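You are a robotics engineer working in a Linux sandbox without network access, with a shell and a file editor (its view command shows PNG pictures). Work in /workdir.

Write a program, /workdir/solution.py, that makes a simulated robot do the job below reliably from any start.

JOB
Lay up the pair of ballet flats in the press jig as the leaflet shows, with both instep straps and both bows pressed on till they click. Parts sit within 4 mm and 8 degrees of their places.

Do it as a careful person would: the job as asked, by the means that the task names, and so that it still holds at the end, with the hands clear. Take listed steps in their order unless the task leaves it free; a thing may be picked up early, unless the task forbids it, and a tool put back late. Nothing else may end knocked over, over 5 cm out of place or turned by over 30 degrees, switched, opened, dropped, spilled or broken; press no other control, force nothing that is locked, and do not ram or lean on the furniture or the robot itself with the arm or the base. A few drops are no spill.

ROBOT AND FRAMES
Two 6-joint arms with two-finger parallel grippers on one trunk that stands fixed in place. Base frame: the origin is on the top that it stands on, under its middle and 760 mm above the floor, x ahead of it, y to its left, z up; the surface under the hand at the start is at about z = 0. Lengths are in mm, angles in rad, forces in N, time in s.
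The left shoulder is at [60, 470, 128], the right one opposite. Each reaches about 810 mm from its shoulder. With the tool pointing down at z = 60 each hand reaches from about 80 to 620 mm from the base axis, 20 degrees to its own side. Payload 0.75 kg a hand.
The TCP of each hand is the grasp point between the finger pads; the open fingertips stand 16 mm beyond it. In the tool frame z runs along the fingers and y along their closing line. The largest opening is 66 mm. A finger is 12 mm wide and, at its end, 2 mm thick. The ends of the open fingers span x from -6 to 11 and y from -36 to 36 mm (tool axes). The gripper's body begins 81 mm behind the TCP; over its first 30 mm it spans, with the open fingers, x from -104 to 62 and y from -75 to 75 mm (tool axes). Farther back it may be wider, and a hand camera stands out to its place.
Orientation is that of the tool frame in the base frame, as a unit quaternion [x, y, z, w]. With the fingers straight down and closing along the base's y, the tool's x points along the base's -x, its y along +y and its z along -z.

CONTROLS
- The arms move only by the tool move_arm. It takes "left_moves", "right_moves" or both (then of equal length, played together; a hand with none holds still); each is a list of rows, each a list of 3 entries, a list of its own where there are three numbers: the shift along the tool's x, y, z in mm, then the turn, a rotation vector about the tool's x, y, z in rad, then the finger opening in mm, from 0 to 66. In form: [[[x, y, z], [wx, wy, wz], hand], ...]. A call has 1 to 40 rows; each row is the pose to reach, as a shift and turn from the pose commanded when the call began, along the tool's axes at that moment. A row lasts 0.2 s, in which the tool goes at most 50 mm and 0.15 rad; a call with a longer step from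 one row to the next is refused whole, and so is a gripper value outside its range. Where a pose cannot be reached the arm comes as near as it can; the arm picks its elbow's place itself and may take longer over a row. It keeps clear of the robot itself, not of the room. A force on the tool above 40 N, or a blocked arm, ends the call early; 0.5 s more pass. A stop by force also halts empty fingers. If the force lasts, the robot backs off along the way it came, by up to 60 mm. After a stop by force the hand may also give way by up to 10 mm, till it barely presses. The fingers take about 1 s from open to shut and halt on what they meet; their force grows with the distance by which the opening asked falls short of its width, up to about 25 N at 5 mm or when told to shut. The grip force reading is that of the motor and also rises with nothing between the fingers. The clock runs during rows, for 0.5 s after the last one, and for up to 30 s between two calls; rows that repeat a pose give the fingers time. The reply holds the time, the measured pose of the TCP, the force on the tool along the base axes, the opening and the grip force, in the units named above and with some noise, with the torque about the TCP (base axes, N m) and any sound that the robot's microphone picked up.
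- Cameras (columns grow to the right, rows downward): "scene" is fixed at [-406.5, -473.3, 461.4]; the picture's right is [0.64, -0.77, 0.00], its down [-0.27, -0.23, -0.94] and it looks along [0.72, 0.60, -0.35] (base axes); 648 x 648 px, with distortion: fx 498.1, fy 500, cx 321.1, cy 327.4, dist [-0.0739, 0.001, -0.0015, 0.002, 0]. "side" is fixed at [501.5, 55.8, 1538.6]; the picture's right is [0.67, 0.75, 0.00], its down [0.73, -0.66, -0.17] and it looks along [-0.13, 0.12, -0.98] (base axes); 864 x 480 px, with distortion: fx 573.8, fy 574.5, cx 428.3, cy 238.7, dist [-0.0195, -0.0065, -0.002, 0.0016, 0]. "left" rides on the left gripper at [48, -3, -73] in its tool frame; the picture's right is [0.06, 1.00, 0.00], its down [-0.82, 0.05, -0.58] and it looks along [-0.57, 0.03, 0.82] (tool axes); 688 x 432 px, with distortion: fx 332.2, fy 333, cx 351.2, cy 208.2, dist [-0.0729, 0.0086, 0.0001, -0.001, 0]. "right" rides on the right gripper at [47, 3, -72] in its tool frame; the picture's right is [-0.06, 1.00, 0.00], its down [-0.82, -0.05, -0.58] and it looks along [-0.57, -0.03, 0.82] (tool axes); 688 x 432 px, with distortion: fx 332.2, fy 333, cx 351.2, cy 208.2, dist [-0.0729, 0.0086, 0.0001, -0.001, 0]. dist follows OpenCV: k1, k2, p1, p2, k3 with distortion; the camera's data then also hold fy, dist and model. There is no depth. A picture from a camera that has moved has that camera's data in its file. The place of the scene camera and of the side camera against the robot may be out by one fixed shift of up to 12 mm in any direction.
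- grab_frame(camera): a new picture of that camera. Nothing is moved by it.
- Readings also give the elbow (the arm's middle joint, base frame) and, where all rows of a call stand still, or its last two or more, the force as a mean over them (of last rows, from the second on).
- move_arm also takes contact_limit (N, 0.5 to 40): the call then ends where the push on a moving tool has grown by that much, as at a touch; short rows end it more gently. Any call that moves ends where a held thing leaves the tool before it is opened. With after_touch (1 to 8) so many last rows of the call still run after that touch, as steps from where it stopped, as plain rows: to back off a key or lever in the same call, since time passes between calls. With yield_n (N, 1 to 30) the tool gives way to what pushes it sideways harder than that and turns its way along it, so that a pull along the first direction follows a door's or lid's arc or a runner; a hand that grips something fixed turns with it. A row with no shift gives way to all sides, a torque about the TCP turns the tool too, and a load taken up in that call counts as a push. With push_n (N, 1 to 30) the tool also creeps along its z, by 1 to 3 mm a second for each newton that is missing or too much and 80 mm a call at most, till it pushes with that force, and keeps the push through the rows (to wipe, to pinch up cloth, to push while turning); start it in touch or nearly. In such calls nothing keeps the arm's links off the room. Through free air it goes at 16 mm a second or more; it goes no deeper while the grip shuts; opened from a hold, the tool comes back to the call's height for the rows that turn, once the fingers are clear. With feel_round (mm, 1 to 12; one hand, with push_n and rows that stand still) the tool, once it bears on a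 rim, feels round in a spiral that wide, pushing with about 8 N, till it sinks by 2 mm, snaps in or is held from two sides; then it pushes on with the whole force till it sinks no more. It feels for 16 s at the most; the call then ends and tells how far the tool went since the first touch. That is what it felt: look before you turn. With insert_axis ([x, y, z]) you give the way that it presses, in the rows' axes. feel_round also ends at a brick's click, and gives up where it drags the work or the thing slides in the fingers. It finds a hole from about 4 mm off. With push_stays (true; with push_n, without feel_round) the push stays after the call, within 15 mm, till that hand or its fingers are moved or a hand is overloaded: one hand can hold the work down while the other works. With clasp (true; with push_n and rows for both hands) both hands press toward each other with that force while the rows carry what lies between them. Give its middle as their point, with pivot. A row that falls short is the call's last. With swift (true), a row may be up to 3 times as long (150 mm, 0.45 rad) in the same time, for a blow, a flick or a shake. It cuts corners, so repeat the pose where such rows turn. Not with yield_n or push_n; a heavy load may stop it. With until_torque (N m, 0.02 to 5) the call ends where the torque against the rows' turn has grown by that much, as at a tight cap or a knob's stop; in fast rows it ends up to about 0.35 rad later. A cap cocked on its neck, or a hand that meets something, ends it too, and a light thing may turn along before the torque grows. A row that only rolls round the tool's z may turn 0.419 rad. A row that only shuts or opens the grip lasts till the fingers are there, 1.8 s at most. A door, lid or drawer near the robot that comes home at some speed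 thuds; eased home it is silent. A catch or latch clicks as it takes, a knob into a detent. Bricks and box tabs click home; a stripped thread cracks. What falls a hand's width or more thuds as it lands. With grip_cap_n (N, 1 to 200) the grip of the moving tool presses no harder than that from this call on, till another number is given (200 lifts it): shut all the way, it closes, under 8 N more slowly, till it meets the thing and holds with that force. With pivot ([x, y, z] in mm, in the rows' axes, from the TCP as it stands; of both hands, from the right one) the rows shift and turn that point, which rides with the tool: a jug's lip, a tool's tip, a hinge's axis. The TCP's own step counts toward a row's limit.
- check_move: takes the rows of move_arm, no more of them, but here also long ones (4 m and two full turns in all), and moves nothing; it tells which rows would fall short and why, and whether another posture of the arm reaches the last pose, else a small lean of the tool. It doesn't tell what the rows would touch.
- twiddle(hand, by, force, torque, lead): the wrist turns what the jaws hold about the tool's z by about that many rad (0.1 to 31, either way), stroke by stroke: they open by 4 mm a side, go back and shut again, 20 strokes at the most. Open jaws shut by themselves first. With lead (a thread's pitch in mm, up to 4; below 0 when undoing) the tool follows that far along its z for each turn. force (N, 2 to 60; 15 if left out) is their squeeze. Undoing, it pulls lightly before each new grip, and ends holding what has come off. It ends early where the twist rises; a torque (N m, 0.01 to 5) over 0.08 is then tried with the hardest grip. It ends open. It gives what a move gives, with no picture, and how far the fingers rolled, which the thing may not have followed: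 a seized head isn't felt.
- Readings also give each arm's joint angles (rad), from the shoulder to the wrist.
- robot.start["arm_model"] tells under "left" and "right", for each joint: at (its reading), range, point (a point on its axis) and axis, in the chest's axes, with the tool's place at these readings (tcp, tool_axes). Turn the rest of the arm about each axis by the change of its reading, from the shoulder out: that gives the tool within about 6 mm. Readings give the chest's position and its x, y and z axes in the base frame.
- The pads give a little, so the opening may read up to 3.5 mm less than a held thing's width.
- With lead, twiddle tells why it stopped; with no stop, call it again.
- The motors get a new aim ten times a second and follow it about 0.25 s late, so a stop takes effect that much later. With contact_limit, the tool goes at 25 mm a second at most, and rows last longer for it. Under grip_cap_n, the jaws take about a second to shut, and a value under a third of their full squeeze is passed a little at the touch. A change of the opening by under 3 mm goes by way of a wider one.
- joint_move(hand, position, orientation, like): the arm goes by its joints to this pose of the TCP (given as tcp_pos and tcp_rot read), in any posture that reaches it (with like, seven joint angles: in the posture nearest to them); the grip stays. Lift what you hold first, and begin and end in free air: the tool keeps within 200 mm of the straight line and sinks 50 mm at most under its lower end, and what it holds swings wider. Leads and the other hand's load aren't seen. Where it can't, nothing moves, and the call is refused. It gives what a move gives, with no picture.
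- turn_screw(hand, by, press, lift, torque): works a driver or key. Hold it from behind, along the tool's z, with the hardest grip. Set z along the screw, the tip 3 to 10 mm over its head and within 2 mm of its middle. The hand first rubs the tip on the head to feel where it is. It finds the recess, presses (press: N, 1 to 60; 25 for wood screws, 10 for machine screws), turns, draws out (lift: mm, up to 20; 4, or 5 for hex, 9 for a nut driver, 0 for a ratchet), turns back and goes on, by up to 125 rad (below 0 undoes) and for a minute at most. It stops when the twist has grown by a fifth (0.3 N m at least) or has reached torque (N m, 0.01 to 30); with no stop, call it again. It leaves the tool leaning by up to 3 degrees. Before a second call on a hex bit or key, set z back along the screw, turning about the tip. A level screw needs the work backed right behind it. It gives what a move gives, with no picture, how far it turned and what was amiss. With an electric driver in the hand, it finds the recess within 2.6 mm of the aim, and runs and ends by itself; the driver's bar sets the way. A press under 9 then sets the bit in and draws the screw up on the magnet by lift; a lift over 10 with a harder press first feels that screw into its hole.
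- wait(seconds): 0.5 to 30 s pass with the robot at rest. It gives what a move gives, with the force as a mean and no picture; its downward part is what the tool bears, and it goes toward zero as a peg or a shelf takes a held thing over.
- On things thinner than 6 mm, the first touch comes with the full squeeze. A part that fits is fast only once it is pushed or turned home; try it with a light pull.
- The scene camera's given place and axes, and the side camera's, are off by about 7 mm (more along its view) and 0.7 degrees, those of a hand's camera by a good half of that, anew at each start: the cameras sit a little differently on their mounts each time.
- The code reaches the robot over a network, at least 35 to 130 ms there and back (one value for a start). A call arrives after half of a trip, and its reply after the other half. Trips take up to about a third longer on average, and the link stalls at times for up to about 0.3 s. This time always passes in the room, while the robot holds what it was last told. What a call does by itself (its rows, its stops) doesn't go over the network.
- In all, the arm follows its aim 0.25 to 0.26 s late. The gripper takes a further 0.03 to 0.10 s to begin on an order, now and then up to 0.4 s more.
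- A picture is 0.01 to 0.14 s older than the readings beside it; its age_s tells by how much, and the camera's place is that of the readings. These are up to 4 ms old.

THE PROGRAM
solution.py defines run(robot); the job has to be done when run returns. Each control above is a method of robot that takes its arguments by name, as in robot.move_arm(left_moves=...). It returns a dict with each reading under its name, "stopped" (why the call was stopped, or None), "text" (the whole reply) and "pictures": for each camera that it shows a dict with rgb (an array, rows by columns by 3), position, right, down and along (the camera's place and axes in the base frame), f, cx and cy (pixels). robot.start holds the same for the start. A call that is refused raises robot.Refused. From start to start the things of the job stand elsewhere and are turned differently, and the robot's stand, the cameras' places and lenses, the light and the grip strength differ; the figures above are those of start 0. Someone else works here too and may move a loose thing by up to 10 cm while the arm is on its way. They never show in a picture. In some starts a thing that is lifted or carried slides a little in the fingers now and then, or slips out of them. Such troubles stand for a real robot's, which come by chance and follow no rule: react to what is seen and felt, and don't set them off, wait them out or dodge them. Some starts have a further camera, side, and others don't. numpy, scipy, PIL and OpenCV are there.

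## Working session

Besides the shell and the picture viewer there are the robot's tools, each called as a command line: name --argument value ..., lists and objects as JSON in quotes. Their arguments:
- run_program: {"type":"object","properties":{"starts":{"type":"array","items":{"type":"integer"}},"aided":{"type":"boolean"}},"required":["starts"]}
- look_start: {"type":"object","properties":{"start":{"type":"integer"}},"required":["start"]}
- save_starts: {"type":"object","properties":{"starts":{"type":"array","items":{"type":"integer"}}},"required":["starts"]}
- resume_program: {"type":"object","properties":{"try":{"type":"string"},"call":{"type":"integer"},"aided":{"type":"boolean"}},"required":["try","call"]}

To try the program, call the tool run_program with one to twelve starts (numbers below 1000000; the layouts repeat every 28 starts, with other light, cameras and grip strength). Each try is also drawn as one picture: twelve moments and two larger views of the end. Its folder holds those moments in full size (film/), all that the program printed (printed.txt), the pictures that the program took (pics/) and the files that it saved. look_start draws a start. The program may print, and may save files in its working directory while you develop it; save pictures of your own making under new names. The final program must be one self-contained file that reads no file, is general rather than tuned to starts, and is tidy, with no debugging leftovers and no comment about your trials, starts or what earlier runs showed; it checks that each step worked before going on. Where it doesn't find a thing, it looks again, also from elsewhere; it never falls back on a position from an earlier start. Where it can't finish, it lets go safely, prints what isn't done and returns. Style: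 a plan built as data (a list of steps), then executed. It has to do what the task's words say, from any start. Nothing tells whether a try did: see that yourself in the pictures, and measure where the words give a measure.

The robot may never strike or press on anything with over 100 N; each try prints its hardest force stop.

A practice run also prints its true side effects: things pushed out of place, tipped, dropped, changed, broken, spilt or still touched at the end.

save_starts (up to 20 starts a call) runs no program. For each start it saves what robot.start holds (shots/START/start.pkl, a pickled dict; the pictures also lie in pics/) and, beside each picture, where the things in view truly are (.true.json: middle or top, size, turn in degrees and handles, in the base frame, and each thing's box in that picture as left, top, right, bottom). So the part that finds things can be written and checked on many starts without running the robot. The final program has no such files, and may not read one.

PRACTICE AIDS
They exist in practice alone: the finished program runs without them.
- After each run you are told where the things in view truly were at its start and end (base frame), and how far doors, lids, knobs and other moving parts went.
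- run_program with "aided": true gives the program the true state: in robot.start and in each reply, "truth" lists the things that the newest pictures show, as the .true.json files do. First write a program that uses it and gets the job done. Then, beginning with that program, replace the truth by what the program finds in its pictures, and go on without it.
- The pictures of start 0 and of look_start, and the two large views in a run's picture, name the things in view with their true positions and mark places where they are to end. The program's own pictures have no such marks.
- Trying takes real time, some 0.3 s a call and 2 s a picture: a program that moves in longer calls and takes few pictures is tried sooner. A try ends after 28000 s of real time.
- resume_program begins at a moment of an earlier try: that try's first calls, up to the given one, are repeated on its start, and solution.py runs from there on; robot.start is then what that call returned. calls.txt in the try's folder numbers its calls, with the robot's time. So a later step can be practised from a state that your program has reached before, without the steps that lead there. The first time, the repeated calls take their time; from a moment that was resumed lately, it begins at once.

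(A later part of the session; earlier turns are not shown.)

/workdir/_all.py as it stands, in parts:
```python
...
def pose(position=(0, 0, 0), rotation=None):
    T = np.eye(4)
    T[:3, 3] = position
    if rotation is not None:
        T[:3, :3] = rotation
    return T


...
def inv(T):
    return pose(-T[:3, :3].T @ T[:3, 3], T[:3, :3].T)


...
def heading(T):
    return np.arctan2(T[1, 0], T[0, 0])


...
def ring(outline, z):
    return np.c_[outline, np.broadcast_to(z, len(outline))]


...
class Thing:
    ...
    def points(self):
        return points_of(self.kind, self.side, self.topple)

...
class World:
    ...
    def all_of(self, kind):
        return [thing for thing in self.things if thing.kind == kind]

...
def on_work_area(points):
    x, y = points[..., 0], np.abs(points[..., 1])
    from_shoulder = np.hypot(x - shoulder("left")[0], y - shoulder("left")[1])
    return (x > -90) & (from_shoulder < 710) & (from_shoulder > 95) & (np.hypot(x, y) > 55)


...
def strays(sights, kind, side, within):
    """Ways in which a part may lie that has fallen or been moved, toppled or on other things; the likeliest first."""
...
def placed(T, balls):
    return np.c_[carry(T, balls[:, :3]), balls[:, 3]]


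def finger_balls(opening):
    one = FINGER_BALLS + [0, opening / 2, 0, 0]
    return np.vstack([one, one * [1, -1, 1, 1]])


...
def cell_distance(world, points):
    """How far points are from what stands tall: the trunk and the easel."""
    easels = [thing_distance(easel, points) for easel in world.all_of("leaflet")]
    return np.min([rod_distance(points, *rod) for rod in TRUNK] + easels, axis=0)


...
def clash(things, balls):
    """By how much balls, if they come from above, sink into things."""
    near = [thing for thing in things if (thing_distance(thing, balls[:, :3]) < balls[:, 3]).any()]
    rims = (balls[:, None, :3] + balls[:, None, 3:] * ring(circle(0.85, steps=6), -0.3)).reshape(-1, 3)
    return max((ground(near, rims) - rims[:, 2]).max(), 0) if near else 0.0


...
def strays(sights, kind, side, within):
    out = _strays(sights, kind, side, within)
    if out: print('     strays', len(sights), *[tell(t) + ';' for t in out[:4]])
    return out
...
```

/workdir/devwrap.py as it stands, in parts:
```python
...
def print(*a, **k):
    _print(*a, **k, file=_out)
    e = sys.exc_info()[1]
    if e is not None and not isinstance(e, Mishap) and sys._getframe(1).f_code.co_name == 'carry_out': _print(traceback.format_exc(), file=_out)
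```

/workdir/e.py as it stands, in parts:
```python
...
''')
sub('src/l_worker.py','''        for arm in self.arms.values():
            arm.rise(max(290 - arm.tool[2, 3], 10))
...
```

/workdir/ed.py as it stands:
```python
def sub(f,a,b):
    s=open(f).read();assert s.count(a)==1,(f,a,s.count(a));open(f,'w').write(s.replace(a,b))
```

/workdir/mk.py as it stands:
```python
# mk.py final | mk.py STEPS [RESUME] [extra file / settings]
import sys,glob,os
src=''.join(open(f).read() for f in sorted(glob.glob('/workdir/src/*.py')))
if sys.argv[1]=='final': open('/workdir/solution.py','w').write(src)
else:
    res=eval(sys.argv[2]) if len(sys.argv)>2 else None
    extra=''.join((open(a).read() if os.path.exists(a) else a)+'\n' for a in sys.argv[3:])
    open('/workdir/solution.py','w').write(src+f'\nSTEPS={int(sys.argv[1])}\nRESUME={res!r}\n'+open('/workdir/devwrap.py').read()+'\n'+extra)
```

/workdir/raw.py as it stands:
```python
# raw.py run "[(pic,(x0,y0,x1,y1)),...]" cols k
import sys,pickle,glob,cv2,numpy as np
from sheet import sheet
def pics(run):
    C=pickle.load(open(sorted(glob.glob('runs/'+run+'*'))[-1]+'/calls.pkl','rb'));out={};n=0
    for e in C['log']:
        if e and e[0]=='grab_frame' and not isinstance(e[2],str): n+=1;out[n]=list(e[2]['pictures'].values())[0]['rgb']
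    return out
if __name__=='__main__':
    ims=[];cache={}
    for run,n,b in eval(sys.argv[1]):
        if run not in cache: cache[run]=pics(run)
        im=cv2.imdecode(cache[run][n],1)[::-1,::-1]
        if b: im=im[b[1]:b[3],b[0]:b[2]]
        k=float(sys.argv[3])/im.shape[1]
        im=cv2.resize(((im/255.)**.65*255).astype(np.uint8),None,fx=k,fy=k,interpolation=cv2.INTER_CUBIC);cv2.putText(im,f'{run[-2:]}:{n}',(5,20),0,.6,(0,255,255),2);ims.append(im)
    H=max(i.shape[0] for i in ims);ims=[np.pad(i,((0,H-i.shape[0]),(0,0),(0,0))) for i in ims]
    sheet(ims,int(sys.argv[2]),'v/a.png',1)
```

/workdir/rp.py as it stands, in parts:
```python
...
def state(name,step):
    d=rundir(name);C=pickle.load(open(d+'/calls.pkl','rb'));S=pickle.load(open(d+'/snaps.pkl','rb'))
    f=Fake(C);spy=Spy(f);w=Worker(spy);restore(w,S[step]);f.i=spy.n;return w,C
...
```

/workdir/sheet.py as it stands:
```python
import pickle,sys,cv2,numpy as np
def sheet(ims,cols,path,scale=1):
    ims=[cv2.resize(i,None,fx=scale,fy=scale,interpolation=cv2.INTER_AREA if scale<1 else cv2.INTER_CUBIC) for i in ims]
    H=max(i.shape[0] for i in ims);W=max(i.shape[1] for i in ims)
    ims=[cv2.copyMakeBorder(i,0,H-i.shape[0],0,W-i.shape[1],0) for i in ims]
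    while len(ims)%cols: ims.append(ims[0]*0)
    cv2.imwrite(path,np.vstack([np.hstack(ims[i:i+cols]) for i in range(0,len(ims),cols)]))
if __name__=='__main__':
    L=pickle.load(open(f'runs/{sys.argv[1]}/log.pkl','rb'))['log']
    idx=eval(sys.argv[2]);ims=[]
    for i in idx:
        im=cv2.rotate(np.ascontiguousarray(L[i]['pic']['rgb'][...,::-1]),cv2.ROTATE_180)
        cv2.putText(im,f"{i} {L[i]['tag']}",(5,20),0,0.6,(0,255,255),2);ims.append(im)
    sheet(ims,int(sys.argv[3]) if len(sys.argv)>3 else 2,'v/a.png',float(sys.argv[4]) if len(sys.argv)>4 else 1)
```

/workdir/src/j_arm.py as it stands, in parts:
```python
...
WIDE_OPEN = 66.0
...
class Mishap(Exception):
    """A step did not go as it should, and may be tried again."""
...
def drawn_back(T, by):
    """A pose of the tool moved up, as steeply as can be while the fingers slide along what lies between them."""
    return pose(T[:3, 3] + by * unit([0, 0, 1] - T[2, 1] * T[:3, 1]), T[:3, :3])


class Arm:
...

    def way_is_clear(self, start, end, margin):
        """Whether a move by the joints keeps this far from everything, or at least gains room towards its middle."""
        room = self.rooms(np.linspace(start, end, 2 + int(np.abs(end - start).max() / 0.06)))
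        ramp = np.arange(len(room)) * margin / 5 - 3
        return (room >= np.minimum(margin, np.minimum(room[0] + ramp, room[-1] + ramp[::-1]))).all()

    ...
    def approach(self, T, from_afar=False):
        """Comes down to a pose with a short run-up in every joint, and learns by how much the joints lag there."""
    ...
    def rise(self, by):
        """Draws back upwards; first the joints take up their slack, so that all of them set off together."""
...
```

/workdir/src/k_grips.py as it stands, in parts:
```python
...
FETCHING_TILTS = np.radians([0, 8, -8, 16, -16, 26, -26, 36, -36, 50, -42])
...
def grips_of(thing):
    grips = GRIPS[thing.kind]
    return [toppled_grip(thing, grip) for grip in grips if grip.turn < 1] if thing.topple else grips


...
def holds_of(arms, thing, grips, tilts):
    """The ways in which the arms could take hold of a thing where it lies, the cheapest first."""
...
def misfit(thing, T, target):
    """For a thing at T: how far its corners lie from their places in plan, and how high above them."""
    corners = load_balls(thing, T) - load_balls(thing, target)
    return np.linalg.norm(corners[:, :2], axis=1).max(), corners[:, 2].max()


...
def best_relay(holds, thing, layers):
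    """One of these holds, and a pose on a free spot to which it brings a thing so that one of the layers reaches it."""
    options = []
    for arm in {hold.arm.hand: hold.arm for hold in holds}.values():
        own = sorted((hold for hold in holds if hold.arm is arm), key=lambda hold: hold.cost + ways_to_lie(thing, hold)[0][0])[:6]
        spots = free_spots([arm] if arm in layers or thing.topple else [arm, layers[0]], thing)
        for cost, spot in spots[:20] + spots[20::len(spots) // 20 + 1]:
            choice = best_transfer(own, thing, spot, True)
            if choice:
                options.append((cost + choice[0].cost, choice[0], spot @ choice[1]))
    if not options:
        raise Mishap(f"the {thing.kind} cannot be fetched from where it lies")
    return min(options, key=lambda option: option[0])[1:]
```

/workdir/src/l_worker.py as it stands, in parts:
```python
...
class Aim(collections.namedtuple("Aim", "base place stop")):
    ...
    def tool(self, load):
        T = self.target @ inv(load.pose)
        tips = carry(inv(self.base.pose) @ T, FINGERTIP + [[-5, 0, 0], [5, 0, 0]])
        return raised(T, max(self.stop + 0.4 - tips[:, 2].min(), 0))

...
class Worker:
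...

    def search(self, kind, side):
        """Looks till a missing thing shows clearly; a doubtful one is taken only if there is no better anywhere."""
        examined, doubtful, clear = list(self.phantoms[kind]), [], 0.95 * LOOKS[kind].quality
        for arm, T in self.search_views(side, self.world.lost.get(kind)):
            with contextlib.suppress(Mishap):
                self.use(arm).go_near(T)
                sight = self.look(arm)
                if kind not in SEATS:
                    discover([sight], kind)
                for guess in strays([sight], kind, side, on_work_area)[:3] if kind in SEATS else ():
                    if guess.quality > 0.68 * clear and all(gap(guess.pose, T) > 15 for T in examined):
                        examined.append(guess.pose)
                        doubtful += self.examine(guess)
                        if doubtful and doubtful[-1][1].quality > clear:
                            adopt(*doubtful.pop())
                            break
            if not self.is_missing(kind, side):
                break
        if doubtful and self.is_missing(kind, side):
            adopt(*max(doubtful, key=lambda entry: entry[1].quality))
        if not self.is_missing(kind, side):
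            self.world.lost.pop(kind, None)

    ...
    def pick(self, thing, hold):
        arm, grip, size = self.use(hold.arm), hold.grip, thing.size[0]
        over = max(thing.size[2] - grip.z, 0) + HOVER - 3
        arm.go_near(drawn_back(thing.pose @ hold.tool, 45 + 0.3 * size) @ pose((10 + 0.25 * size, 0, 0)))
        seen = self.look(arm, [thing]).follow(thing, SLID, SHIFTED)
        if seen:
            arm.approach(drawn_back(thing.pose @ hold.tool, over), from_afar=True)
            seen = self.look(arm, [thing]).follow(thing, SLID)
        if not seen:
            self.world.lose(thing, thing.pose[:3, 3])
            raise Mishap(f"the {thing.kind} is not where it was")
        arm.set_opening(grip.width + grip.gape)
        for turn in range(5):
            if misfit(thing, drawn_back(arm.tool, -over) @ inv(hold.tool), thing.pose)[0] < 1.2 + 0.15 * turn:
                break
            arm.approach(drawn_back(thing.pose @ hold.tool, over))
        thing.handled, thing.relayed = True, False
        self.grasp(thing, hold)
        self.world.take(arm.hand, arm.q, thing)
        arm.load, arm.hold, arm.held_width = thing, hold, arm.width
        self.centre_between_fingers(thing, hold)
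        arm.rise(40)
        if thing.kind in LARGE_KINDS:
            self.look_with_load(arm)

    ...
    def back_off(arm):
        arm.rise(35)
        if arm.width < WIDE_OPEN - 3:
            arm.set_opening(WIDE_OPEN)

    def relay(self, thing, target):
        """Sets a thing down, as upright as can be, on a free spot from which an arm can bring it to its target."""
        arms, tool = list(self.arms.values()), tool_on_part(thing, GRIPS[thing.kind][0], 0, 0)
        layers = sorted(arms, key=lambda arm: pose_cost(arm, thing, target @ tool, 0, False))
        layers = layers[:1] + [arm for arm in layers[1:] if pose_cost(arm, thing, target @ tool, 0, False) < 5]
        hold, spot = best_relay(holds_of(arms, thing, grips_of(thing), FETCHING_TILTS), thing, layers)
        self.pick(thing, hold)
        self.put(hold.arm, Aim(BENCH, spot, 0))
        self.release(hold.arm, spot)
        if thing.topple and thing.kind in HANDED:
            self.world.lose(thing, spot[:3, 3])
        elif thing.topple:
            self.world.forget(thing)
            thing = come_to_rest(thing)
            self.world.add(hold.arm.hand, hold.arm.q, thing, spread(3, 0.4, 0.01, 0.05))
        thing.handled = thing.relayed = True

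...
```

```bash
cd /workdir && python3 raw.py "[('029_start108',69,None),('029_start108',73,None),('029_start108',75,None),('029_start108',77,None),('029_start110',54,None),('029_start110',57,None),('029_start103',62,None),('029_start103',83,None),('029_start107',63,None)]" 3 600
```

```text
(no output)
```

View /workdir/v/a.png

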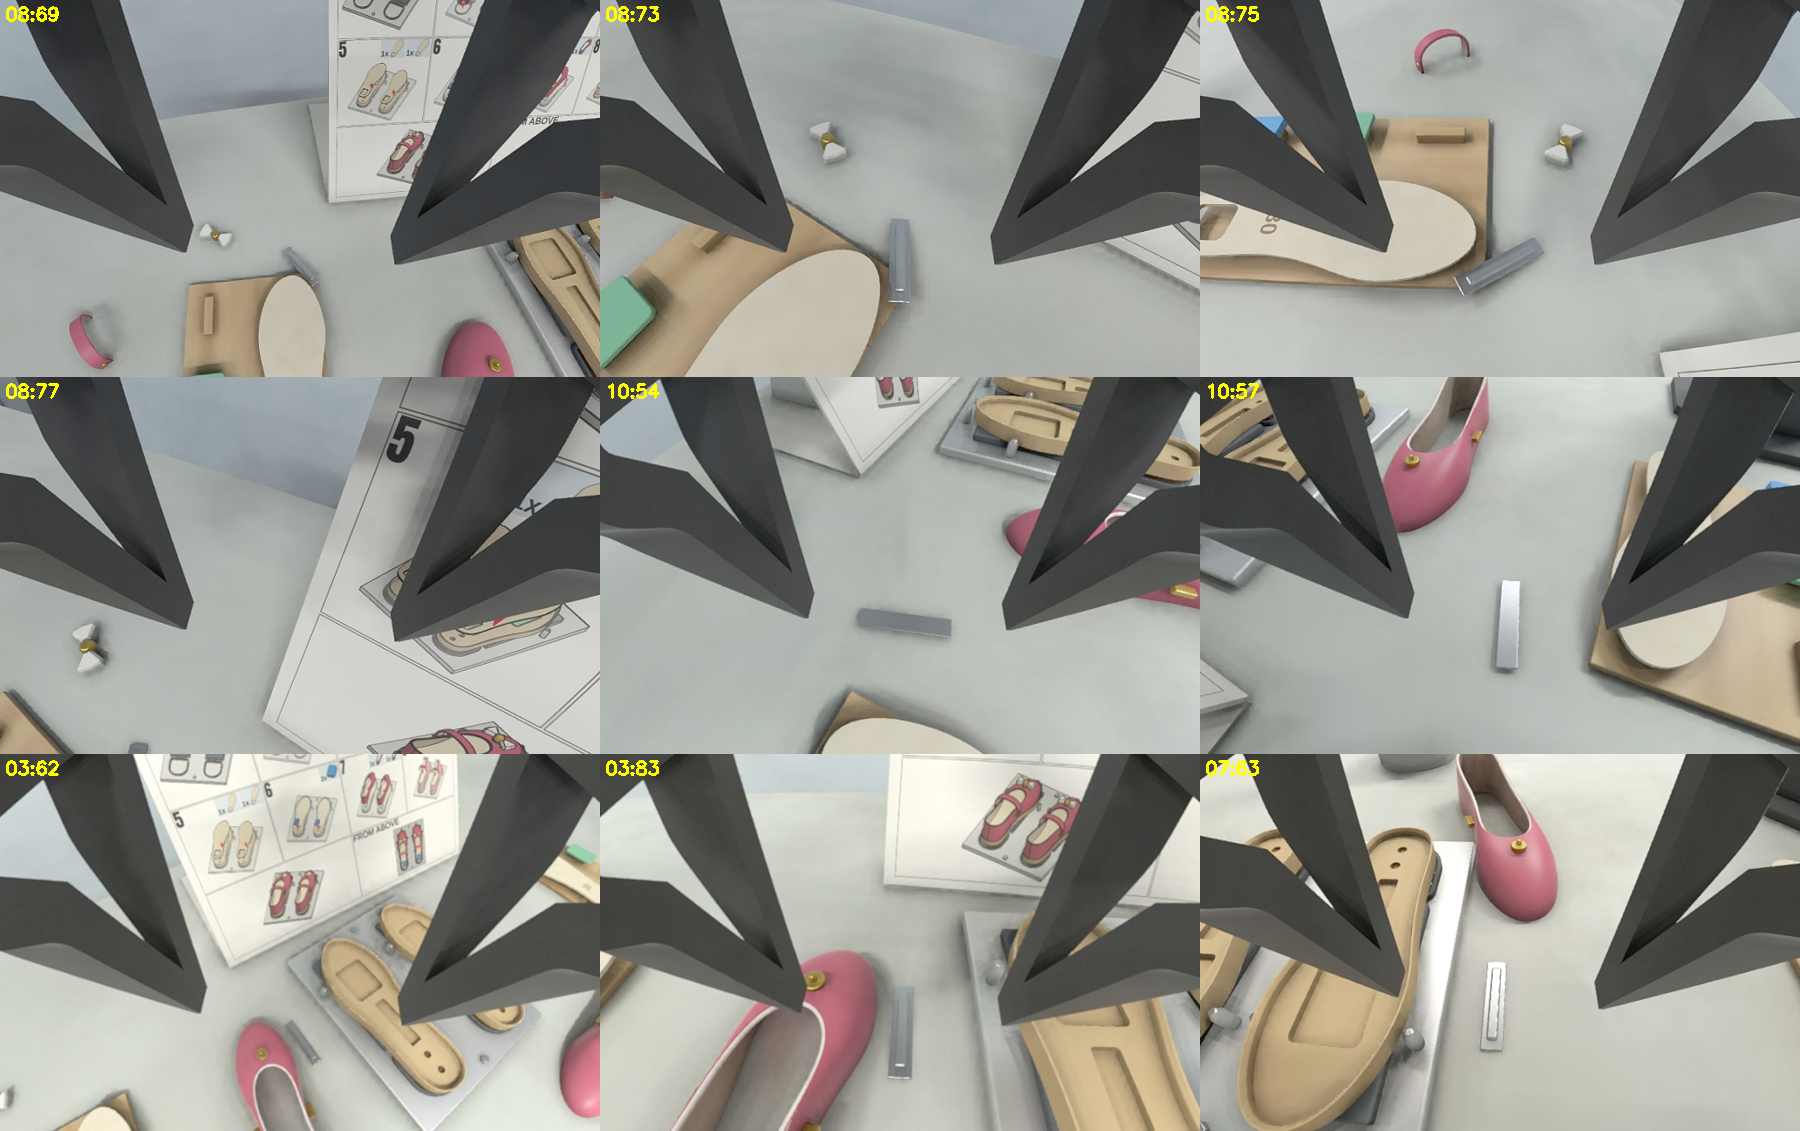

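```bash
cd /workdir && python3 - <<'E'
from ed import sub
sub('src/j_arm.py','''    def way_is_clear(self, start, end, margin):
''','''    def with_headroom(self, T):
        """A pose drawn back as far as the wide open fingers need to clear what stands round."""
        things = [thing for thing in self.world.things if not thing.holder]
        return drawn_back(T, clash(things, placed(T, finger_balls(WIDE_OPEN) + [0, 0, 0, 3])))

    def way_is_clear(self, start, end, margin):
''')
sub('src/l_worker.py','''            arm.approach(drawn_back(thing.pose @ hold.tool, over), from_afar=True)
''','''            arm.approach(arm.with_headroom(drawn_back(thing.pose @ hold.tool, over)), from_afar=True)
''')
sub('src/l_worker.py','''            if misfit(thing, drawn_back(arm.tool, -over) @ inv(hold.tool), thing.pose)[0] < 1.2 + 0.15 * turn:
                break
''','''            across, high = misfit(thing, drawn_back(arm.tool, -over) @ inv(hold.tool), thing.pose)
            if across < 1.2 + 0.15 * turn and high < 6:
                break
''')
sub('src/l_worker.py','''        arm.rise(35)
        if arm.width''','''        arm.rise(arm.with_headroom(drawn_back(arm.tool, 35))[2, 3] - arm.tool[2, 3])
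        if arm.width''')
sub('src/l_worker.py','''        hold, spot = best_relay(holds_of(arms, thing, grips_of(thing), FETCHING_TILTS), thing, layers)
''','''        hold, spot = best_relay(holds_of(arms, thing, grips_of(thing), FETCHING_TILTS), thing, layers)
        if not hold:
            thing.failed_grips.append(None)
            raise Mishap(f"the {thing.kind} cannot be fetched from where it lies")
''')
sub('src/k_grips.py','''    if not options:
        raise Mishap(f"the {thing.kind} cannot be fetched from where it lies")
    return min(options, key=lambda option: option[0])[1:]''','''    return min(options, key=lambda option: option[0], default=(np.inf, None, None))[1:]''')
sub('src/l_worker.py','''strays([sight], kind, side, on_work_area)[:3]''','''strays([sight], kind, side, self.in_the_open)[:3]''')
sub('src/l_worker.py','''    def search(self, kind, side):
''','''    def in_the_open(self, points):
        return on_work_area(points) & (cell_distance(self.world, ring(points[:, :2], 0)) > 8)

    def search(self, kind, side):
''')
E
python3 - <<'E'
import sys; sys.path.insert(0,'/workdir')
from rp import *
w,C=state('029_start108',('shank',1))
e=w.world.all_of('leaflet')[0];print(e.pose[:3,3],np.degrees(heading(e.pose)))
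print(cell_distance(w.world,np.array([[523,316,0.],[538,316,0],[417,372,0],[555,161,0],[440,100,0],[600,330,0]])))
E
```

```text
[469.14 108.17   0.08] -5.858826042296889
[ 0.46  1.82 90.81  0.25 28.16 22.04]
```

```bash
cd /workdir && python3 mk.py 18 None "DROPS={'shank':0.8,'cushion':0.15,'insole':0.15,'gel':0.15,'upper':0.15,'strap':0.4,'bow':0.4}" "DROP_AT=['way','way','way','over','lift']" && python3 -c "import solution"
```

```text
(no output)
```

run_program --starts '[103,107,108,113,114,115,116,117,118,119]' --aided true

```text
start 103: the program ran to its end; ended at 2055 s after 1951 calls; force stops 0; side effects: none; picture: runs/030_start103/film.png
truly, at the start (base frame, mm): low heel middle [552.0, 458.0, 7.0], turned 91.0 degrees; left cup sole middle [139.0, 197.0, 7.0], turned -179.0 degrees; steel shank middle [376.0, 531.0, 17.0], turned -93.0 degrees; forefoot cushion middle [303.0, 534.0, 17.0], turned -93.0 degrees; left insole middle [307.0, 454.0, 17.0], turned -93.0 degrees; gel heel pad middle [241.0, 538.0, 18.0], turned -93.0 degrees; left pink upper middle [303.0, 295.0, 22.0], turned -100.0 degrees; low heel middle [226.0, -427.0, 7.0], turned -176.0 degrees; right cup sole middle [316.0, -113.0, 7.0], turned -77.0 degrees; steel shank middle [240.0, -330.0, 17.0], turned -90.0 degrees; forefoot cushion middle [313.0, -330.0, 17.0], turned -90.0 degrees; right insole middle [295.0, -250.0, 17.0], turned -90.0 degrees; gel heel pad middle [375.0, -330.0, 18.0], turned -90.0 degrees; right pink upper middle [131.0, -33.0, 22.0], turned 1.0 degrees; instep strap middle [249.0, 623.0, 15.0], turned 168.0 degrees; white bow middle [472.0, 549.0, 5.0], turned -102.0 degrees
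truly, at the end (base frame, mm): low heel middle [248.0, 152.0, 17.0], turned -89.0 degrees; left cup sole middle [319.0, 151.0, 25.0], turned -90.0 degrees; steel shank middle [376.0, 531.0, 17.0], turned -93.0 degrees; forefoot cushion middle [303.0, 534.0, 17.0], turned -93.0 degrees; left insole middle [307.0, 454.0, 17.0], turned -93.0 degrees; gel heel pad middle [241.0, 538.0, 18.0], turned -93.0 degrees; left pink upper middle [303.0, 295.0, 22.0], turned -100.0 degrees; low heel middle [255.0, 29.0, 17.0], turned 101.0 degrees; right cup sole middle [319.0, 48.0, 28.0], turned -90.0 degrees; steel shank middle [240.0, -330.0, 17.0], turned -90.0 degrees; forefoot cushion middle [313.0, -330.0, 17.0], turned -90.0 degrees; right insole middle [295.0, -250.0, 17.0], turned -90.0 degrees; gel heel pad middle [375.0, -330.0, 18.0], turned -90.0 degrees; right pink upper middle [131.0, -33.0, 22.0], turned 1.0 degrees; instep strap middle [249.0, 623.0, 15.0], turned 168.0 degrees; white bow middle [472.0, 549.0, 5.0], turned -102.0 degrees

start 107: the program ran to its end; ended at 1230 s after 1130 calls; force stops 0; side effects: none; picture: runs/030_start107/film.png
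truly, at the start (base frame, mm): low heel middle [292.0, 507.0, 7.0], turned -71.0 degrees; left cup sole middle [294.0, 254.0, 7.0], turned -89.0 degrees; steel shank middle [382.0, 422.0, 17.0], turned -91.0 degrees; forefoot cushion middle [309.0, 423.0, 17.0], turned -91.0 degrees; left insole middle [316.0, 343.0, 17.0], turned -91.0 degrees; gel heel pad middle [247.0, 424.0, 18.0], turned -91.0 degrees; left pink upper middle [191.0, 120.0, 22.0], turned -70.0 degrees; low heel middle [525.0, -268.0, 7.0], turned 1.0 degrees; right cup sole middle [252.0, -265.0, 7.0], turned -82.0 degrees; steel shank middle [267.0, -452.0, 17.0], turned -88.0 degrees; forefoot cushion middle [340.0, -449.0, 17.0], turned -88.0 degrees; right insole middle [319.0, -370.0, 17.0], turned -88.0 degrees; gel heel pad middle [402.0, -447.0, 18.0], turned -88.0 degrees; right pink upper middle [303.0, -168.0, 22.0], turned -92.0 degrees; instep strap middle [620.0, 323.0, 15.0], turned 48.0 degrees; white bow middle [518.0, 406.0, 5.0], turned -115.0 degrees
truly, at the end (base frame, mm): low heel middle [248.0, 52.0, 17.0], turned -89.0 degrees; left cup sole middle [319.0, 51.0, 25.0], turned -90.0 degrees; steel shank middle [300.0, 51.0, 23.0], turned -90.0 degrees; forefoot cushion middle [360.0, 51.0, 23.0], turned -93.0 degrees; left insole middle [316.0, 343.0, 17.0], turned -91.0 degrees; gel heel pad middle [247.0, 424.0, 18.0], turned -91.0 degrees; left pink upper middle [191.0, 120.0, 22.0], turned -70.0 degrees; low heel middle [248.0, -52.0, 17.0], turned -91.0 degrees; right cup sole middle [319.0, -52.0, 25.0], turned -90.0 degrees; steel shank middle [299.0, -52.0, 23.0], turned -90.0 degrees; forefoot cushion middle [411.0, -81.0, 27.0], turned 119.0 degrees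; right insole middle [319.0, -370.0, 17.0], turned -88.0 degrees; gel heel pad middle [402.0, -447.0, 18.0], turned -88.0 degrees; right pink upper middle [303.0, -168.0, 22.0], turned -92.0 degrees; instep strap middle [620.0, 323.0, 15.0], turned 48.0 degrees; white bow middle [518.0, 406.0, 5.0], turned -115.0 degrees

start 108: the program ran to its end; ended at 2150 s after 2059 calls; force stops 0; side effects: none; picture: runs/030_start108/film.png
truly, at the start (base frame, mm): low heel middle [554.0, 525.0, 7.0], turned -155.0 degrees; left cup sole middle [57.0, 210.0, 7.0], turned -164.0 degrees; steel shank middle [381.0, 472.0, 17.0], turned -95.0 degrees; forefoot cushion middle [308.0, 478.0, 17.0], turned -95.0 degrees; left insole middle [309.0, 398.0, 17.0], turned -95.0 degrees; gel heel pad middle [246.0, 483.0, 18.0], turned -95.0 degrees; left pink upper middle [240.0, 253.0, 22.0], turned -120.0 degrees; low heel middle [589.0, -295.0, 7.0], turned 85.0 degrees; right cup sole middle [353.0, -209.0, 7.0], turned -85.0 degrees; steel shank middle [249.0, -431.0, 17.0], turned -68.0 degrees; forefoot cushion middle [317.0, -404.0, 17.0], turned -68.0 degrees; right insole middle [270.0, -337.0, 17.0], turned -68.0 degrees; gel heel pad middle [374.0, -380.0, 18.0], turned -68.0 degrees; right pink upper middle [236.0, -103.0, 22.0], turned -92.0 degrees; instep strap middle [377.0, 590.0, 15.0], turned -149.0 degrees; white bow middle [472.0, 462.0, 5.0], turned -124.0 degrees
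truly, at the end (base frame, mm): low heel middle [248.0, 102.0, 17.0], turned -90.0 degrees; left cup sole middle [319.0, 102.0, 25.0], turned -90.0 degrees; steel shank middle [300.0, 102.0, 23.0], turned -90.0 degrees; forefoot cushion middle [360.0, 102.0, 23.0], turned -90.0 degrees; left insole middle [319.0, 102.0, 27.0], turned -90.0 degrees; gel heel pad middle [251.0, 102.0, 28.0], turned -90.0 degrees; left pink upper middle [318.0, 102.0, 50.0], turned -90.0 degrees; low heel middle [248.0, -2.0, 17.0], turned -90.0 degrees; right cup sole middle [319.0, -1.0, 25.0], turned -90.0 degrees; steel shank middle [299.0, -1.0, 23.0], turned 89.0 degrees; forefoot cushion middle [359.0, 0.0, 23.0], turned -90.0 degrees; right insole middle [319.0, -1.0, 27.0], turned -90.0 degrees; gel heel pad middle [252.0, -1.0, 28.0], turned -90.0 degrees; right pink upper middle [319.0, -1.0, 50.0], turned -90.0 degrees; instep strap middle [322.0, 132.0, 40.0], turned -85.0 degrees; white bow middle [472.0, 462.0, 5.0], turned -124.0 degrees

start 113: the program ran to its end; ended at 1607 s after 1546 calls; force stops 0; side effects: none; picture: runs/030_start113/film.png
truly, at the start (base frame, mm): low heel middle [488.0, 410.0, 7.0], turned -49.0 degrees; left cup sole middle [300.0, 352.0, 7.0], turned -92.0 degrees; steel shank middle [378.0, 525.0, 17.0], turned -87.0 degrees; forefoot cushion middle [305.0, 521.0, 17.0], turned -87.0 degrees; left insole middle [316.0, 442.0, 17.0], turned -87.0 degrees; gel heel pad middle [243.0, 519.0, 18.0], turned -87.0 degrees; left pink upper middle [289.0, 254.0, 22.0], turned -84.0 degrees; low heel middle [149.0, -142.0, 7.0], turned -14.0 degrees; right cup sole middle [307.0, -154.0, 7.0], turned -92.0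 degrees; steel shank middle [259.0, -331.0, 17.0], turned -95.0 degrees; forefoot cushion middle [332.0, -337.0, 17.0], turned -95.0 degrees; right insole middle [321.0, -256.0, 17.0], turned -95.0 degrees; gel heel pad middle [393.0, -343.0, 18.0], turned -95.0 degrees; right pink upper middle [303.0, -68.0, 22.0], turned -92.0 degrees; instep strap middle [390.0, 604.0, 15.0], turned 64.0 degrees; white bow middle [457.0, 561.0, 5.0], turned -133.0 degrees
truly, at the end (base frame, mm): low heel middle [248.0, 152.0, 17.0], turned -90.0 degrees; left cup sole middle [319.0, 151.0, 25.0], turned -90.0 degrees; steel shank middle [301.0, 151.0, 23.0], turned -91.0 degrees; forefoot cushion middle [361.0, 151.0, 23.0], turned -90.0 degrees; left insole middle [319.0, 151.0, 27.0], turned -90.0 degrees; gel heel pad middle [251.0, 151.0, 28.0], turned -90.0 degrees; left pink upper middle [320.0, 151.0, 50.0], turned -90.0 degrees; low heel middle [248.0, 48.0, 17.0], turned -90.0 degrees; right cup sole middle [319.0, 48.0, 25.0], turned -90.0 degrees; steel shank middle [300.0, 48.0, 23.0], turned -90.0 degrees; forefoot cushion middle [360.0, 49.0, 23.0], turned 89.0 degrees; right insole middle [319.0, 48.0, 27.0], turned -90.0 degrees; gel heel pad middle [251.0, 49.0, 28.0], turned -90.0 degrees; right pink upper middle [320.0, 49.0, 50.0], turned -90.0 degrees; instep strap middle [308.0, 152.0, 62.0], turned 91.0 degrees; white bow middle [371.0, 149.0, 64.0], turned 90.0 degrees

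start 114: the program ran to its end; ended at 980 s after 882 calls; force stops 0; side effects: none; picture: runs/030_start114/film.png
truly, at the start (base frame, mm): low heel middle [322.0, 533.0, 7.0], turned 42.0 degrees; left cup sole middle [321.0, 182.0, 7.0], turned -132.0 degrees; steel shank middle [362.0, 407.0, 17.0], turned -93.0 degrees; forefoot cushion middle [289.0, 411.0, 17.0], turned -93.0 degrees; left insole middle [292.0, 331.0, 17.0], turned -93.0 degrees; gel heel pad middle [227.0, 415.0, 18.0], turned -93.0 degrees; left pink upper middle [103.0, 188.0, 22.0], turned 4.0 degrees; low heel middle [389.0, -185.0, 7.0], turned 93.0 degrees; right cup sole middle [211.0, -248.0, 7.0], turned -74.0 degrees; steel shank middle [226.0, -476.0, 17.0], turned -92.0 degrees; forefoot cushion middle [299.0, -478.0, 17.0], turned -92.0 degrees; right insole middle [283.0, -397.0, 17.0], turned -92.0 degrees; gel heel pad middle [361.0, -479.0, 18.0], turned -92.0 degrees; right pink upper middle [97.0, -37.0, 22.0], turned -4.0 degrees; instep strap middle [544.0, 347.0, 15.0], turned 31.0 degrees; white bow middle [466.0, 322.0, 5.0], turned -116.0 degrees
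truly, at the end (base frame, mm): low heel middle [248.0, 52.0, 17.0], turned -89.0 degrees; left cup sole middle [319.0, 52.0, 25.0], turned -89.0 degrees; steel shank middle [299.0, 52.0, 23.0], turned -89.0 degrees; forefoot cushion middle [359.0, 52.0, 23.0], turned 91.0 degrees; left insole middle [319.0, 52.0, 27.0], turned -89.0 degrees; gel heel pad middle [251.0, 52.0, 28.0], turned -90.0 degrees; left pink upper middle [319.0, 53.0, 50.0], turned -89.0 degrees; low heel middle [248.0, -52.0, 17.0], turned -90.0 degrees; right cup sole middle [319.0, -51.0, 25.0], turned -90.0 degrees; steel shank middle [300.0, -52.0, 23.0], turned -90.0 degrees; forefoot cushion middle [360.0, -51.0, 23.0], turned -90.0 degrees; right insole middle [319.0, -52.0, 27.0], turned -90.0 degrees; gel heel pad middle [251.0, -52.0, 28.0], turned 90.0 degrees; right pink upper middle [198.0, -42.0, 52.0], turned -32.0 degrees; instep strap middle [544.0, 347.0, 15.0], turned 31.0 degrees; white bow middle [466.0, 322.0, 5.0], turned -116.0 degrees

start 115: the program ran to its end; ended at 2620 s after 2602 calls; force stops 0; side effects: none; picture: runs/030_start115/film.png
truly, at the start (base frame, mm): low heel middle [477.0, 513.0, 7.0], turned 29.0 degrees; left cup sole middle [300.0, 439.0, 7.0], turned -83.0 degrees; steel shank middle [387.0, 666.0, 17.0], turned -92.0 degrees; forefoot cushion middle [315.0, 669.0, 17.0], turned -92.0 degrees; left insole middle [319.0, 588.0, 17.0], turned -92.0 degrees; gel heel pad middle [253.0, 671.0, 18.0], turned -92.0 degrees; left pink upper middle [236.0, 342.0, 22.0], turned -89.0 degrees; low heel middle [122.0, -206.0, 7.0], turned 89.0 degrees; right cup sole middle [300.0, -53.0, 7.0], turned -89.0 degrees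; steel shank middle [233.0, -229.0, 17.0], turned -92.0 degrees; forefoot cushion middle [306.0, -231.0, 17.0], turned -92.0 degrees; right insole middle [291.0, -150.0, 17.0], turned -92.0 degrees; gel heel pad middle [368.0, -233.0, 18.0], turned -92.0 degrees; right pink upper middle [303.0, 32.0, 22.0], turned -92.0 degrees; instep strap middle [161.0, 612.0, 15.0], turned 178.0 degrees; white bow middle [455.0, 637.0, 5.0], turned -98.0 degrees
truly, at the end (base frame, mm): low heel middle [249.0, 251.0, 17.0], turned -90.0 degrees; left cup sole middle [321.0, 251.0, 25.0], turned -90.0 degrees; steel shank middle [301.0, 250.0, 23.0], turned -90.0 degrees; forefoot cushion middle [361.0, 251.0, 23.0], turned -90.0 degrees; left insole middle [321.0, 252.0, 27.0], turned -89.0 degrees; gel heel pad middle [253.0, 250.0, 28.0], turned 90.0 degrees; left pink upper middle [322.0, 251.0, 50.0], turned -90.0 degrees; low heel middle [248.0, 148.0, 17.0], turned -90.0 degrees; right cup sole middle [319.0, 148.0, 25.0], turned -90.0 degrees; steel shank middle [300.0, 147.0, 23.0], turned 90.0 degrees; right insole middle [319.0, 147.0, 27.0], turned -90.0 degrees; gel heel pad middle [252.0, 147.0, 28.0], turned 90.0 degrees; right pink upper middle [319.0, 148.0, 50.0], turned -89.0 degrees; instep strap middle [310.0, 253.0, 62.0], turned -89.0 degrees; white bow middle [321.0, 245.0, 33.0], turned 1.0 degrees; instep strap middle [307.0, 146.0, 62.0], turned -89.0 degrees

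start 116: the program ran to its end; ended at 2193 s after 1954 calls; force stops 0; side effects: none; picture: runs/030_start116/film.png
truly, at the start (base frame, mm): low heel middle [322.0, 163.0, 7.0], turned 146.0 degrees; left cup sole middle [300.0, 254.0, 7.0], turned -88.0 degrees; steel shank middle [360.0, 430.0, 17.0], turned -90.0 degrees; forefoot cushion middle [287.0, 430.0, 17.0], turned -90.0 degrees; left insole middle [295.0, 350.0, 17.0], turned -90.0 degrees; gel heel pad middle [225.0, 430.0, 18.0], turned -90.0 degrees; left pink upper middle [142.0, 47.0, 22.0], turned -152.0 degrees; low heel middle [541.0, -336.0, 7.0], turned -38.0 degrees; right cup sole middle [205.0, -252.0, 7.0], turned -91.0 degrees; steel shank middle [241.0, -447.0, 17.0], turned -92.0 degrees; forefoot cushion middle [314.0, -450.0, 17.0], turned -92.0 degrees; right insole middle [299.0, -370.0, 17.0], turned -92.0 degrees; gel heel pad middle [376.0, -452.0, 18.0], turned -92.0 degrees; right pink upper middle [305.0, -164.0, 22.0], turned -94.0 degrees; instep strap middle [537.0, 453.0, 15.0], turned -65.0 degrees; white bow middle [537.0, 374.0, 5.0], turned -69.0 degrees
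truly, at the end (base frame, mm): low heel middle [249.0, 52.0, 17.0], turned -90.0 degrees; left cup sole middle [320.0, 52.0, 25.0], turned -91.0 degrees; steel shank middle [300.0, 53.0, 23.0], turned -90.0 degrees; forefoot cushion middle [361.0, 51.0, 23.0], turned -90.0 degrees; left insole middle [320.0, 53.0, 27.0], turned -91.0 degrees; gel heel pad middle [253.0, 53.0, 28.0], turned -90.0 degrees; left pink upper middle [320.0, 53.0, 50.0], turned -90.0 degrees; low heel middle [248.0, -52.0, 17.0], turned -90.0 degrees; right cup sole middle [319.0, -52.0, 25.0], turned -89.0 degrees; steel shank middle [299.0, -52.0, 23.0], turned 91.0 degrees; forefoot cushion middle [361.0, -52.0, 23.0], turned -90.0 degrees; right insole middle [319.0, -52.0, 27.0], turned -89.0 degrees; gel heel pad middle [251.0, -53.0, 28.0], turned -89.0 degrees; right pink upper middle [319.0, -52.0, 50.0], turned -90.0 degrees; instep strap middle [308.0, 55.0, 62.0], turned 90.0 degrees; white bow middle [537.0, 374.0, 5.0], turned -69.0 degrees

start 117: the program ran to its end; ended at 1163 s after 1116 calls; force stops 0; side effects: none; picture: runs/030_start117/film.png
truly, at the start (base frame, mm): low heel middle [602.0, 676.0, 7.0], turned 172.0 degrees; left cup sole middle [61.0, 674.0, 7.0], turned -7.0 degrees; steel shank middle [367.0, 633.0, 17.0], turned -96.0 degrees; forefoot cushion middle [294.0, 641.0, 17.0], turned -96.0 degrees; left insole middle [294.0, 560.0, 17.0], turned -96.0 degrees; gel heel pad middle [233.0, 647.0, 18.0], turned -96.0 degrees; left pink upper middle [325.0, 448.0, 22.0], turned -89.0 degrees; low heel middle [102.0, -193.0, 7.0], turned 159.0 degrees; right cup sole middle [238.0, -69.0, 7.0], turned -88.0 degrees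; steel shank middle [248.0, -267.0, 17.0], turned -102.0 degrees; forefoot cushion middle [320.0, -282.0, 17.0], turned -102.0 degrees; right insole middle [318.0, -200.0, 17.0], turned -102.0 degrees; gel heel pad middle [381.0, -295.0, 18.0], turned -102.0 degrees; right pink upper middle [126.0, 144.0, 22.0], turned 11.0 degrees; instep strap middle [532.0, 540.0, 15.0], turned 63.0 degrees; white bow middle [434.0, 520.0, 5.0], turned -87.0 degrees
truly, at the end (base frame, mm): low heel middle [248.0, 252.0, 17.0], turned -89.0 degrees; left cup sole middle [319.0, 251.0, 25.0], turned -90.0 degrees; steel shank middle [300.0, 251.0, 23.0], turned -90.0 degrees; forefoot cushion middle [361.0, 252.0, 23.0], turned -90.0 degrees; left insole middle [319.0, 252.0, 27.0], turned -90.0 degrees; gel heel pad middle [253.0, 251.0, 28.0], turned -90.0 degrees; left pink upper middle [320.0, 251.0, 50.0], turned -90.0 degrees; low heel middle [248.0, 148.0, 17.0], turned -90.0 degrees; right cup sole middle [319.0, 148.0, 25.0], turned -90.0 degrees; steel shank middle [300.0, 148.0, 23.0], turned 91.0 degrees; forefoot cushion middle [360.0, 149.0, 23.0], turned 90.0 degrees; right insole middle [319.0, 148.0, 27.0], turned -89.0 degrees; gel heel pad middle [250.0, 148.0, 28.0], turned -89.0 degrees; right pink upper middle [320.0, 148.0, 50.0], turned -89.0 degrees; instep strap middle [308.0, 253.0, 62.0], turned 91.0 degrees; white bow middle [371.0, 249.0, 64.0], turned -90.0 degrees

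start 118: the program ran to its end; ended at 1485 s after 1113 calls; force stops 0; side effects: none; picture: runs/030_start118/film.png
truly, at the start (base frame, mm): low heel middle [447.0, 181.0, 7.0], turned -105.0 degrees; left cup sole middle [300.0, 252.0, 7.0], turned -92.0 degrees; steel shank middle [375.0, 431.0, 17.0], turned -86.0 degrees; forefoot cushion middle [302.0, 426.0, 17.0], turned -86.0 degrees; left insole middle [316.0, 347.0, 17.0], turned -86.0 degrees; gel heel pad middle [241.0, 421.0, 18.0], turned -86.0 degrees; left pink upper middle [303.0, 167.0, 22.0], turned -89.0 degrees; low heel middle [134.0, -308.0, 7.0], turned 0.0 degrees; right cup sole middle [300.0, -253.0, 7.0], turned -89.0 degrees; steel shank middle [256.0, -441.0, 17.0], turned -83.0 degrees; forefoot cushion middle [329.0, -432.0, 17.0], turned -83.0 degrees; right insole middle [301.0, -355.0, 17.0], turned -83.0 degrees; gel heel pad middle [390.0, -425.0, 18.0], turned -83.0 degrees; right pink upper middle [250.0, -155.0, 22.0], turned -94.0 degrees; instep strap middle [38.0, 323.0, 15.0], turned -157.0 degrees; white bow middle [487.0, 290.0, 5.0], turned -108.0 degrees
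truly, at the end (base frame, mm): low heel middle [248.0, 52.0, 17.0], turned -89.0 degrees; left cup sole middle [319.0, 51.0, 25.0], turned -90.0 degrees; steel shank middle [312.0, 110.0, 9.0], turned 170.0 degrees; forefoot cushion middle [302.0, 426.0, 17.0], turned -86.0 degrees; left insole middle [316.0, 346.0, 17.0], turned -86.0 degrees; gel heel pad middle [241.0, 421.0, 18.0], turned -86.0 degrees; left pink upper middle [303.0, 167.0, 22.0], turned -89.0 degrees; low heel middle [248.0, -52.0, 17.0], turned -90.0 degrees; right cup sole middle [319.0, -51.0, 25.0], turned -90.0 degrees; steel shank middle [256.0, -441.0, 17.0], turned -83.0 degrees; forefoot cushion middle [329.0, -432.0, 17.0], turned -83.0 degrees; right insole middle [301.0, -355.0, 17.0], turned -83.0 degrees; gel heel pad middle [390.0, -425.0, 18.0], turned -83.0 degrees; right pink upper middle [250.0, -155.0, 22.0], turned -94.0 degrees; instep strap middle [38.0, 323.0, 15.0], turned -157.0 degrees; white bow middle [487.0, 290.0, 5.0], turned -108.0 degrees

start 119: the program ran to its end; ended at 1083 s after 1006 calls; force stops 0; side effects: none; picture: runs/030_start119/film.png
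truly, at the start (base frame, mm): low heel middle [420.0, 263.0, 7.0], turned 47.0 degrees; left cup sole middle [236.0, 212.0, 7.0], turned -101.0 degrees; steel shank middle [385.0, 457.0, 17.0], turned -92.0 degrees; forefoot cushion middle [313.0, 459.0, 17.0], turned -92.0 degrees; left insole middle [318.0, 379.0, 17.0], turned -92.0 degrees; gel heel pad middle [251.0, 460.0, 18.0], turned -92.0 degrees; left pink upper middle [134.0, 20.0, 22.0], turned -173.0 degrees; low heel middle [376.0, -161.0, 7.0], turned -35.0 degrees; right cup sole middle [326.0, -266.0, 7.0], turned -91.0 degrees; steel shank middle [262.0, -470.0, 17.0], turned -79.0 degrees; forefoot cushion middle [334.0, -456.0, 17.0], turned -79.0 degrees; right insole middle [301.0, -381.0, 17.0], turned -79.0 degrees; gel heel pad middle [395.0, -444.0, 18.0], turned -79.0 degrees; right pink upper middle [104.0, -237.0, 22.0], turned -172.0 degrees; instep strap middle [443.0, 171.0, 15.0], turned -35.0 degrees; white bow middle [476.0, 392.0, 5.0], turned -95.0 degrees
truly, at the end (base frame, mm): low heel middle [248.0, 52.0, 17.0], turned -89.0 degrees; left cup sole middle [319.0, 52.0, 25.0], turned -90.0 degrees; steel shank middle [301.0, 51.0, 23.0], turned 91.0 degrees; forefoot cushion middle [360.0, 52.0, 23.0], turned -90.0 degrees; left insole middle [319.0, 52.0, 27.0], turned -90.0 degrees; gel heel pad middle [251.0, 51.0, 28.0], turned -89.0 degrees; left pink upper middle [319.0, 52.0, 50.0], turned -90.0 degrees; low heel middle [248.0, -52.0, 17.0], turned -91.0 degrees; right cup sole middle [319.0, -51.0, 25.0], turned -90.0 degrees; steel shank middle [300.0, -52.0, 23.0], turned -90.0 degrees; forefoot cushion middle [360.0, -52.0, 23.0], turned -89.0 degrees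; right insole middle [319.0, -52.0, 27.0], turned -90.0 degrees; gel heel pad middle [251.0, -51.0, 28.0], turned -90.0 degrees; right pink upper middle [319.0, -51.0, 50.0], turned -90.0 degrees; instep strap middle [307.0, 53.0, 62.0], turned 90.0 degrees; white bow middle [370.0, 50.0, 64.0], turned 90.0 degrees
```

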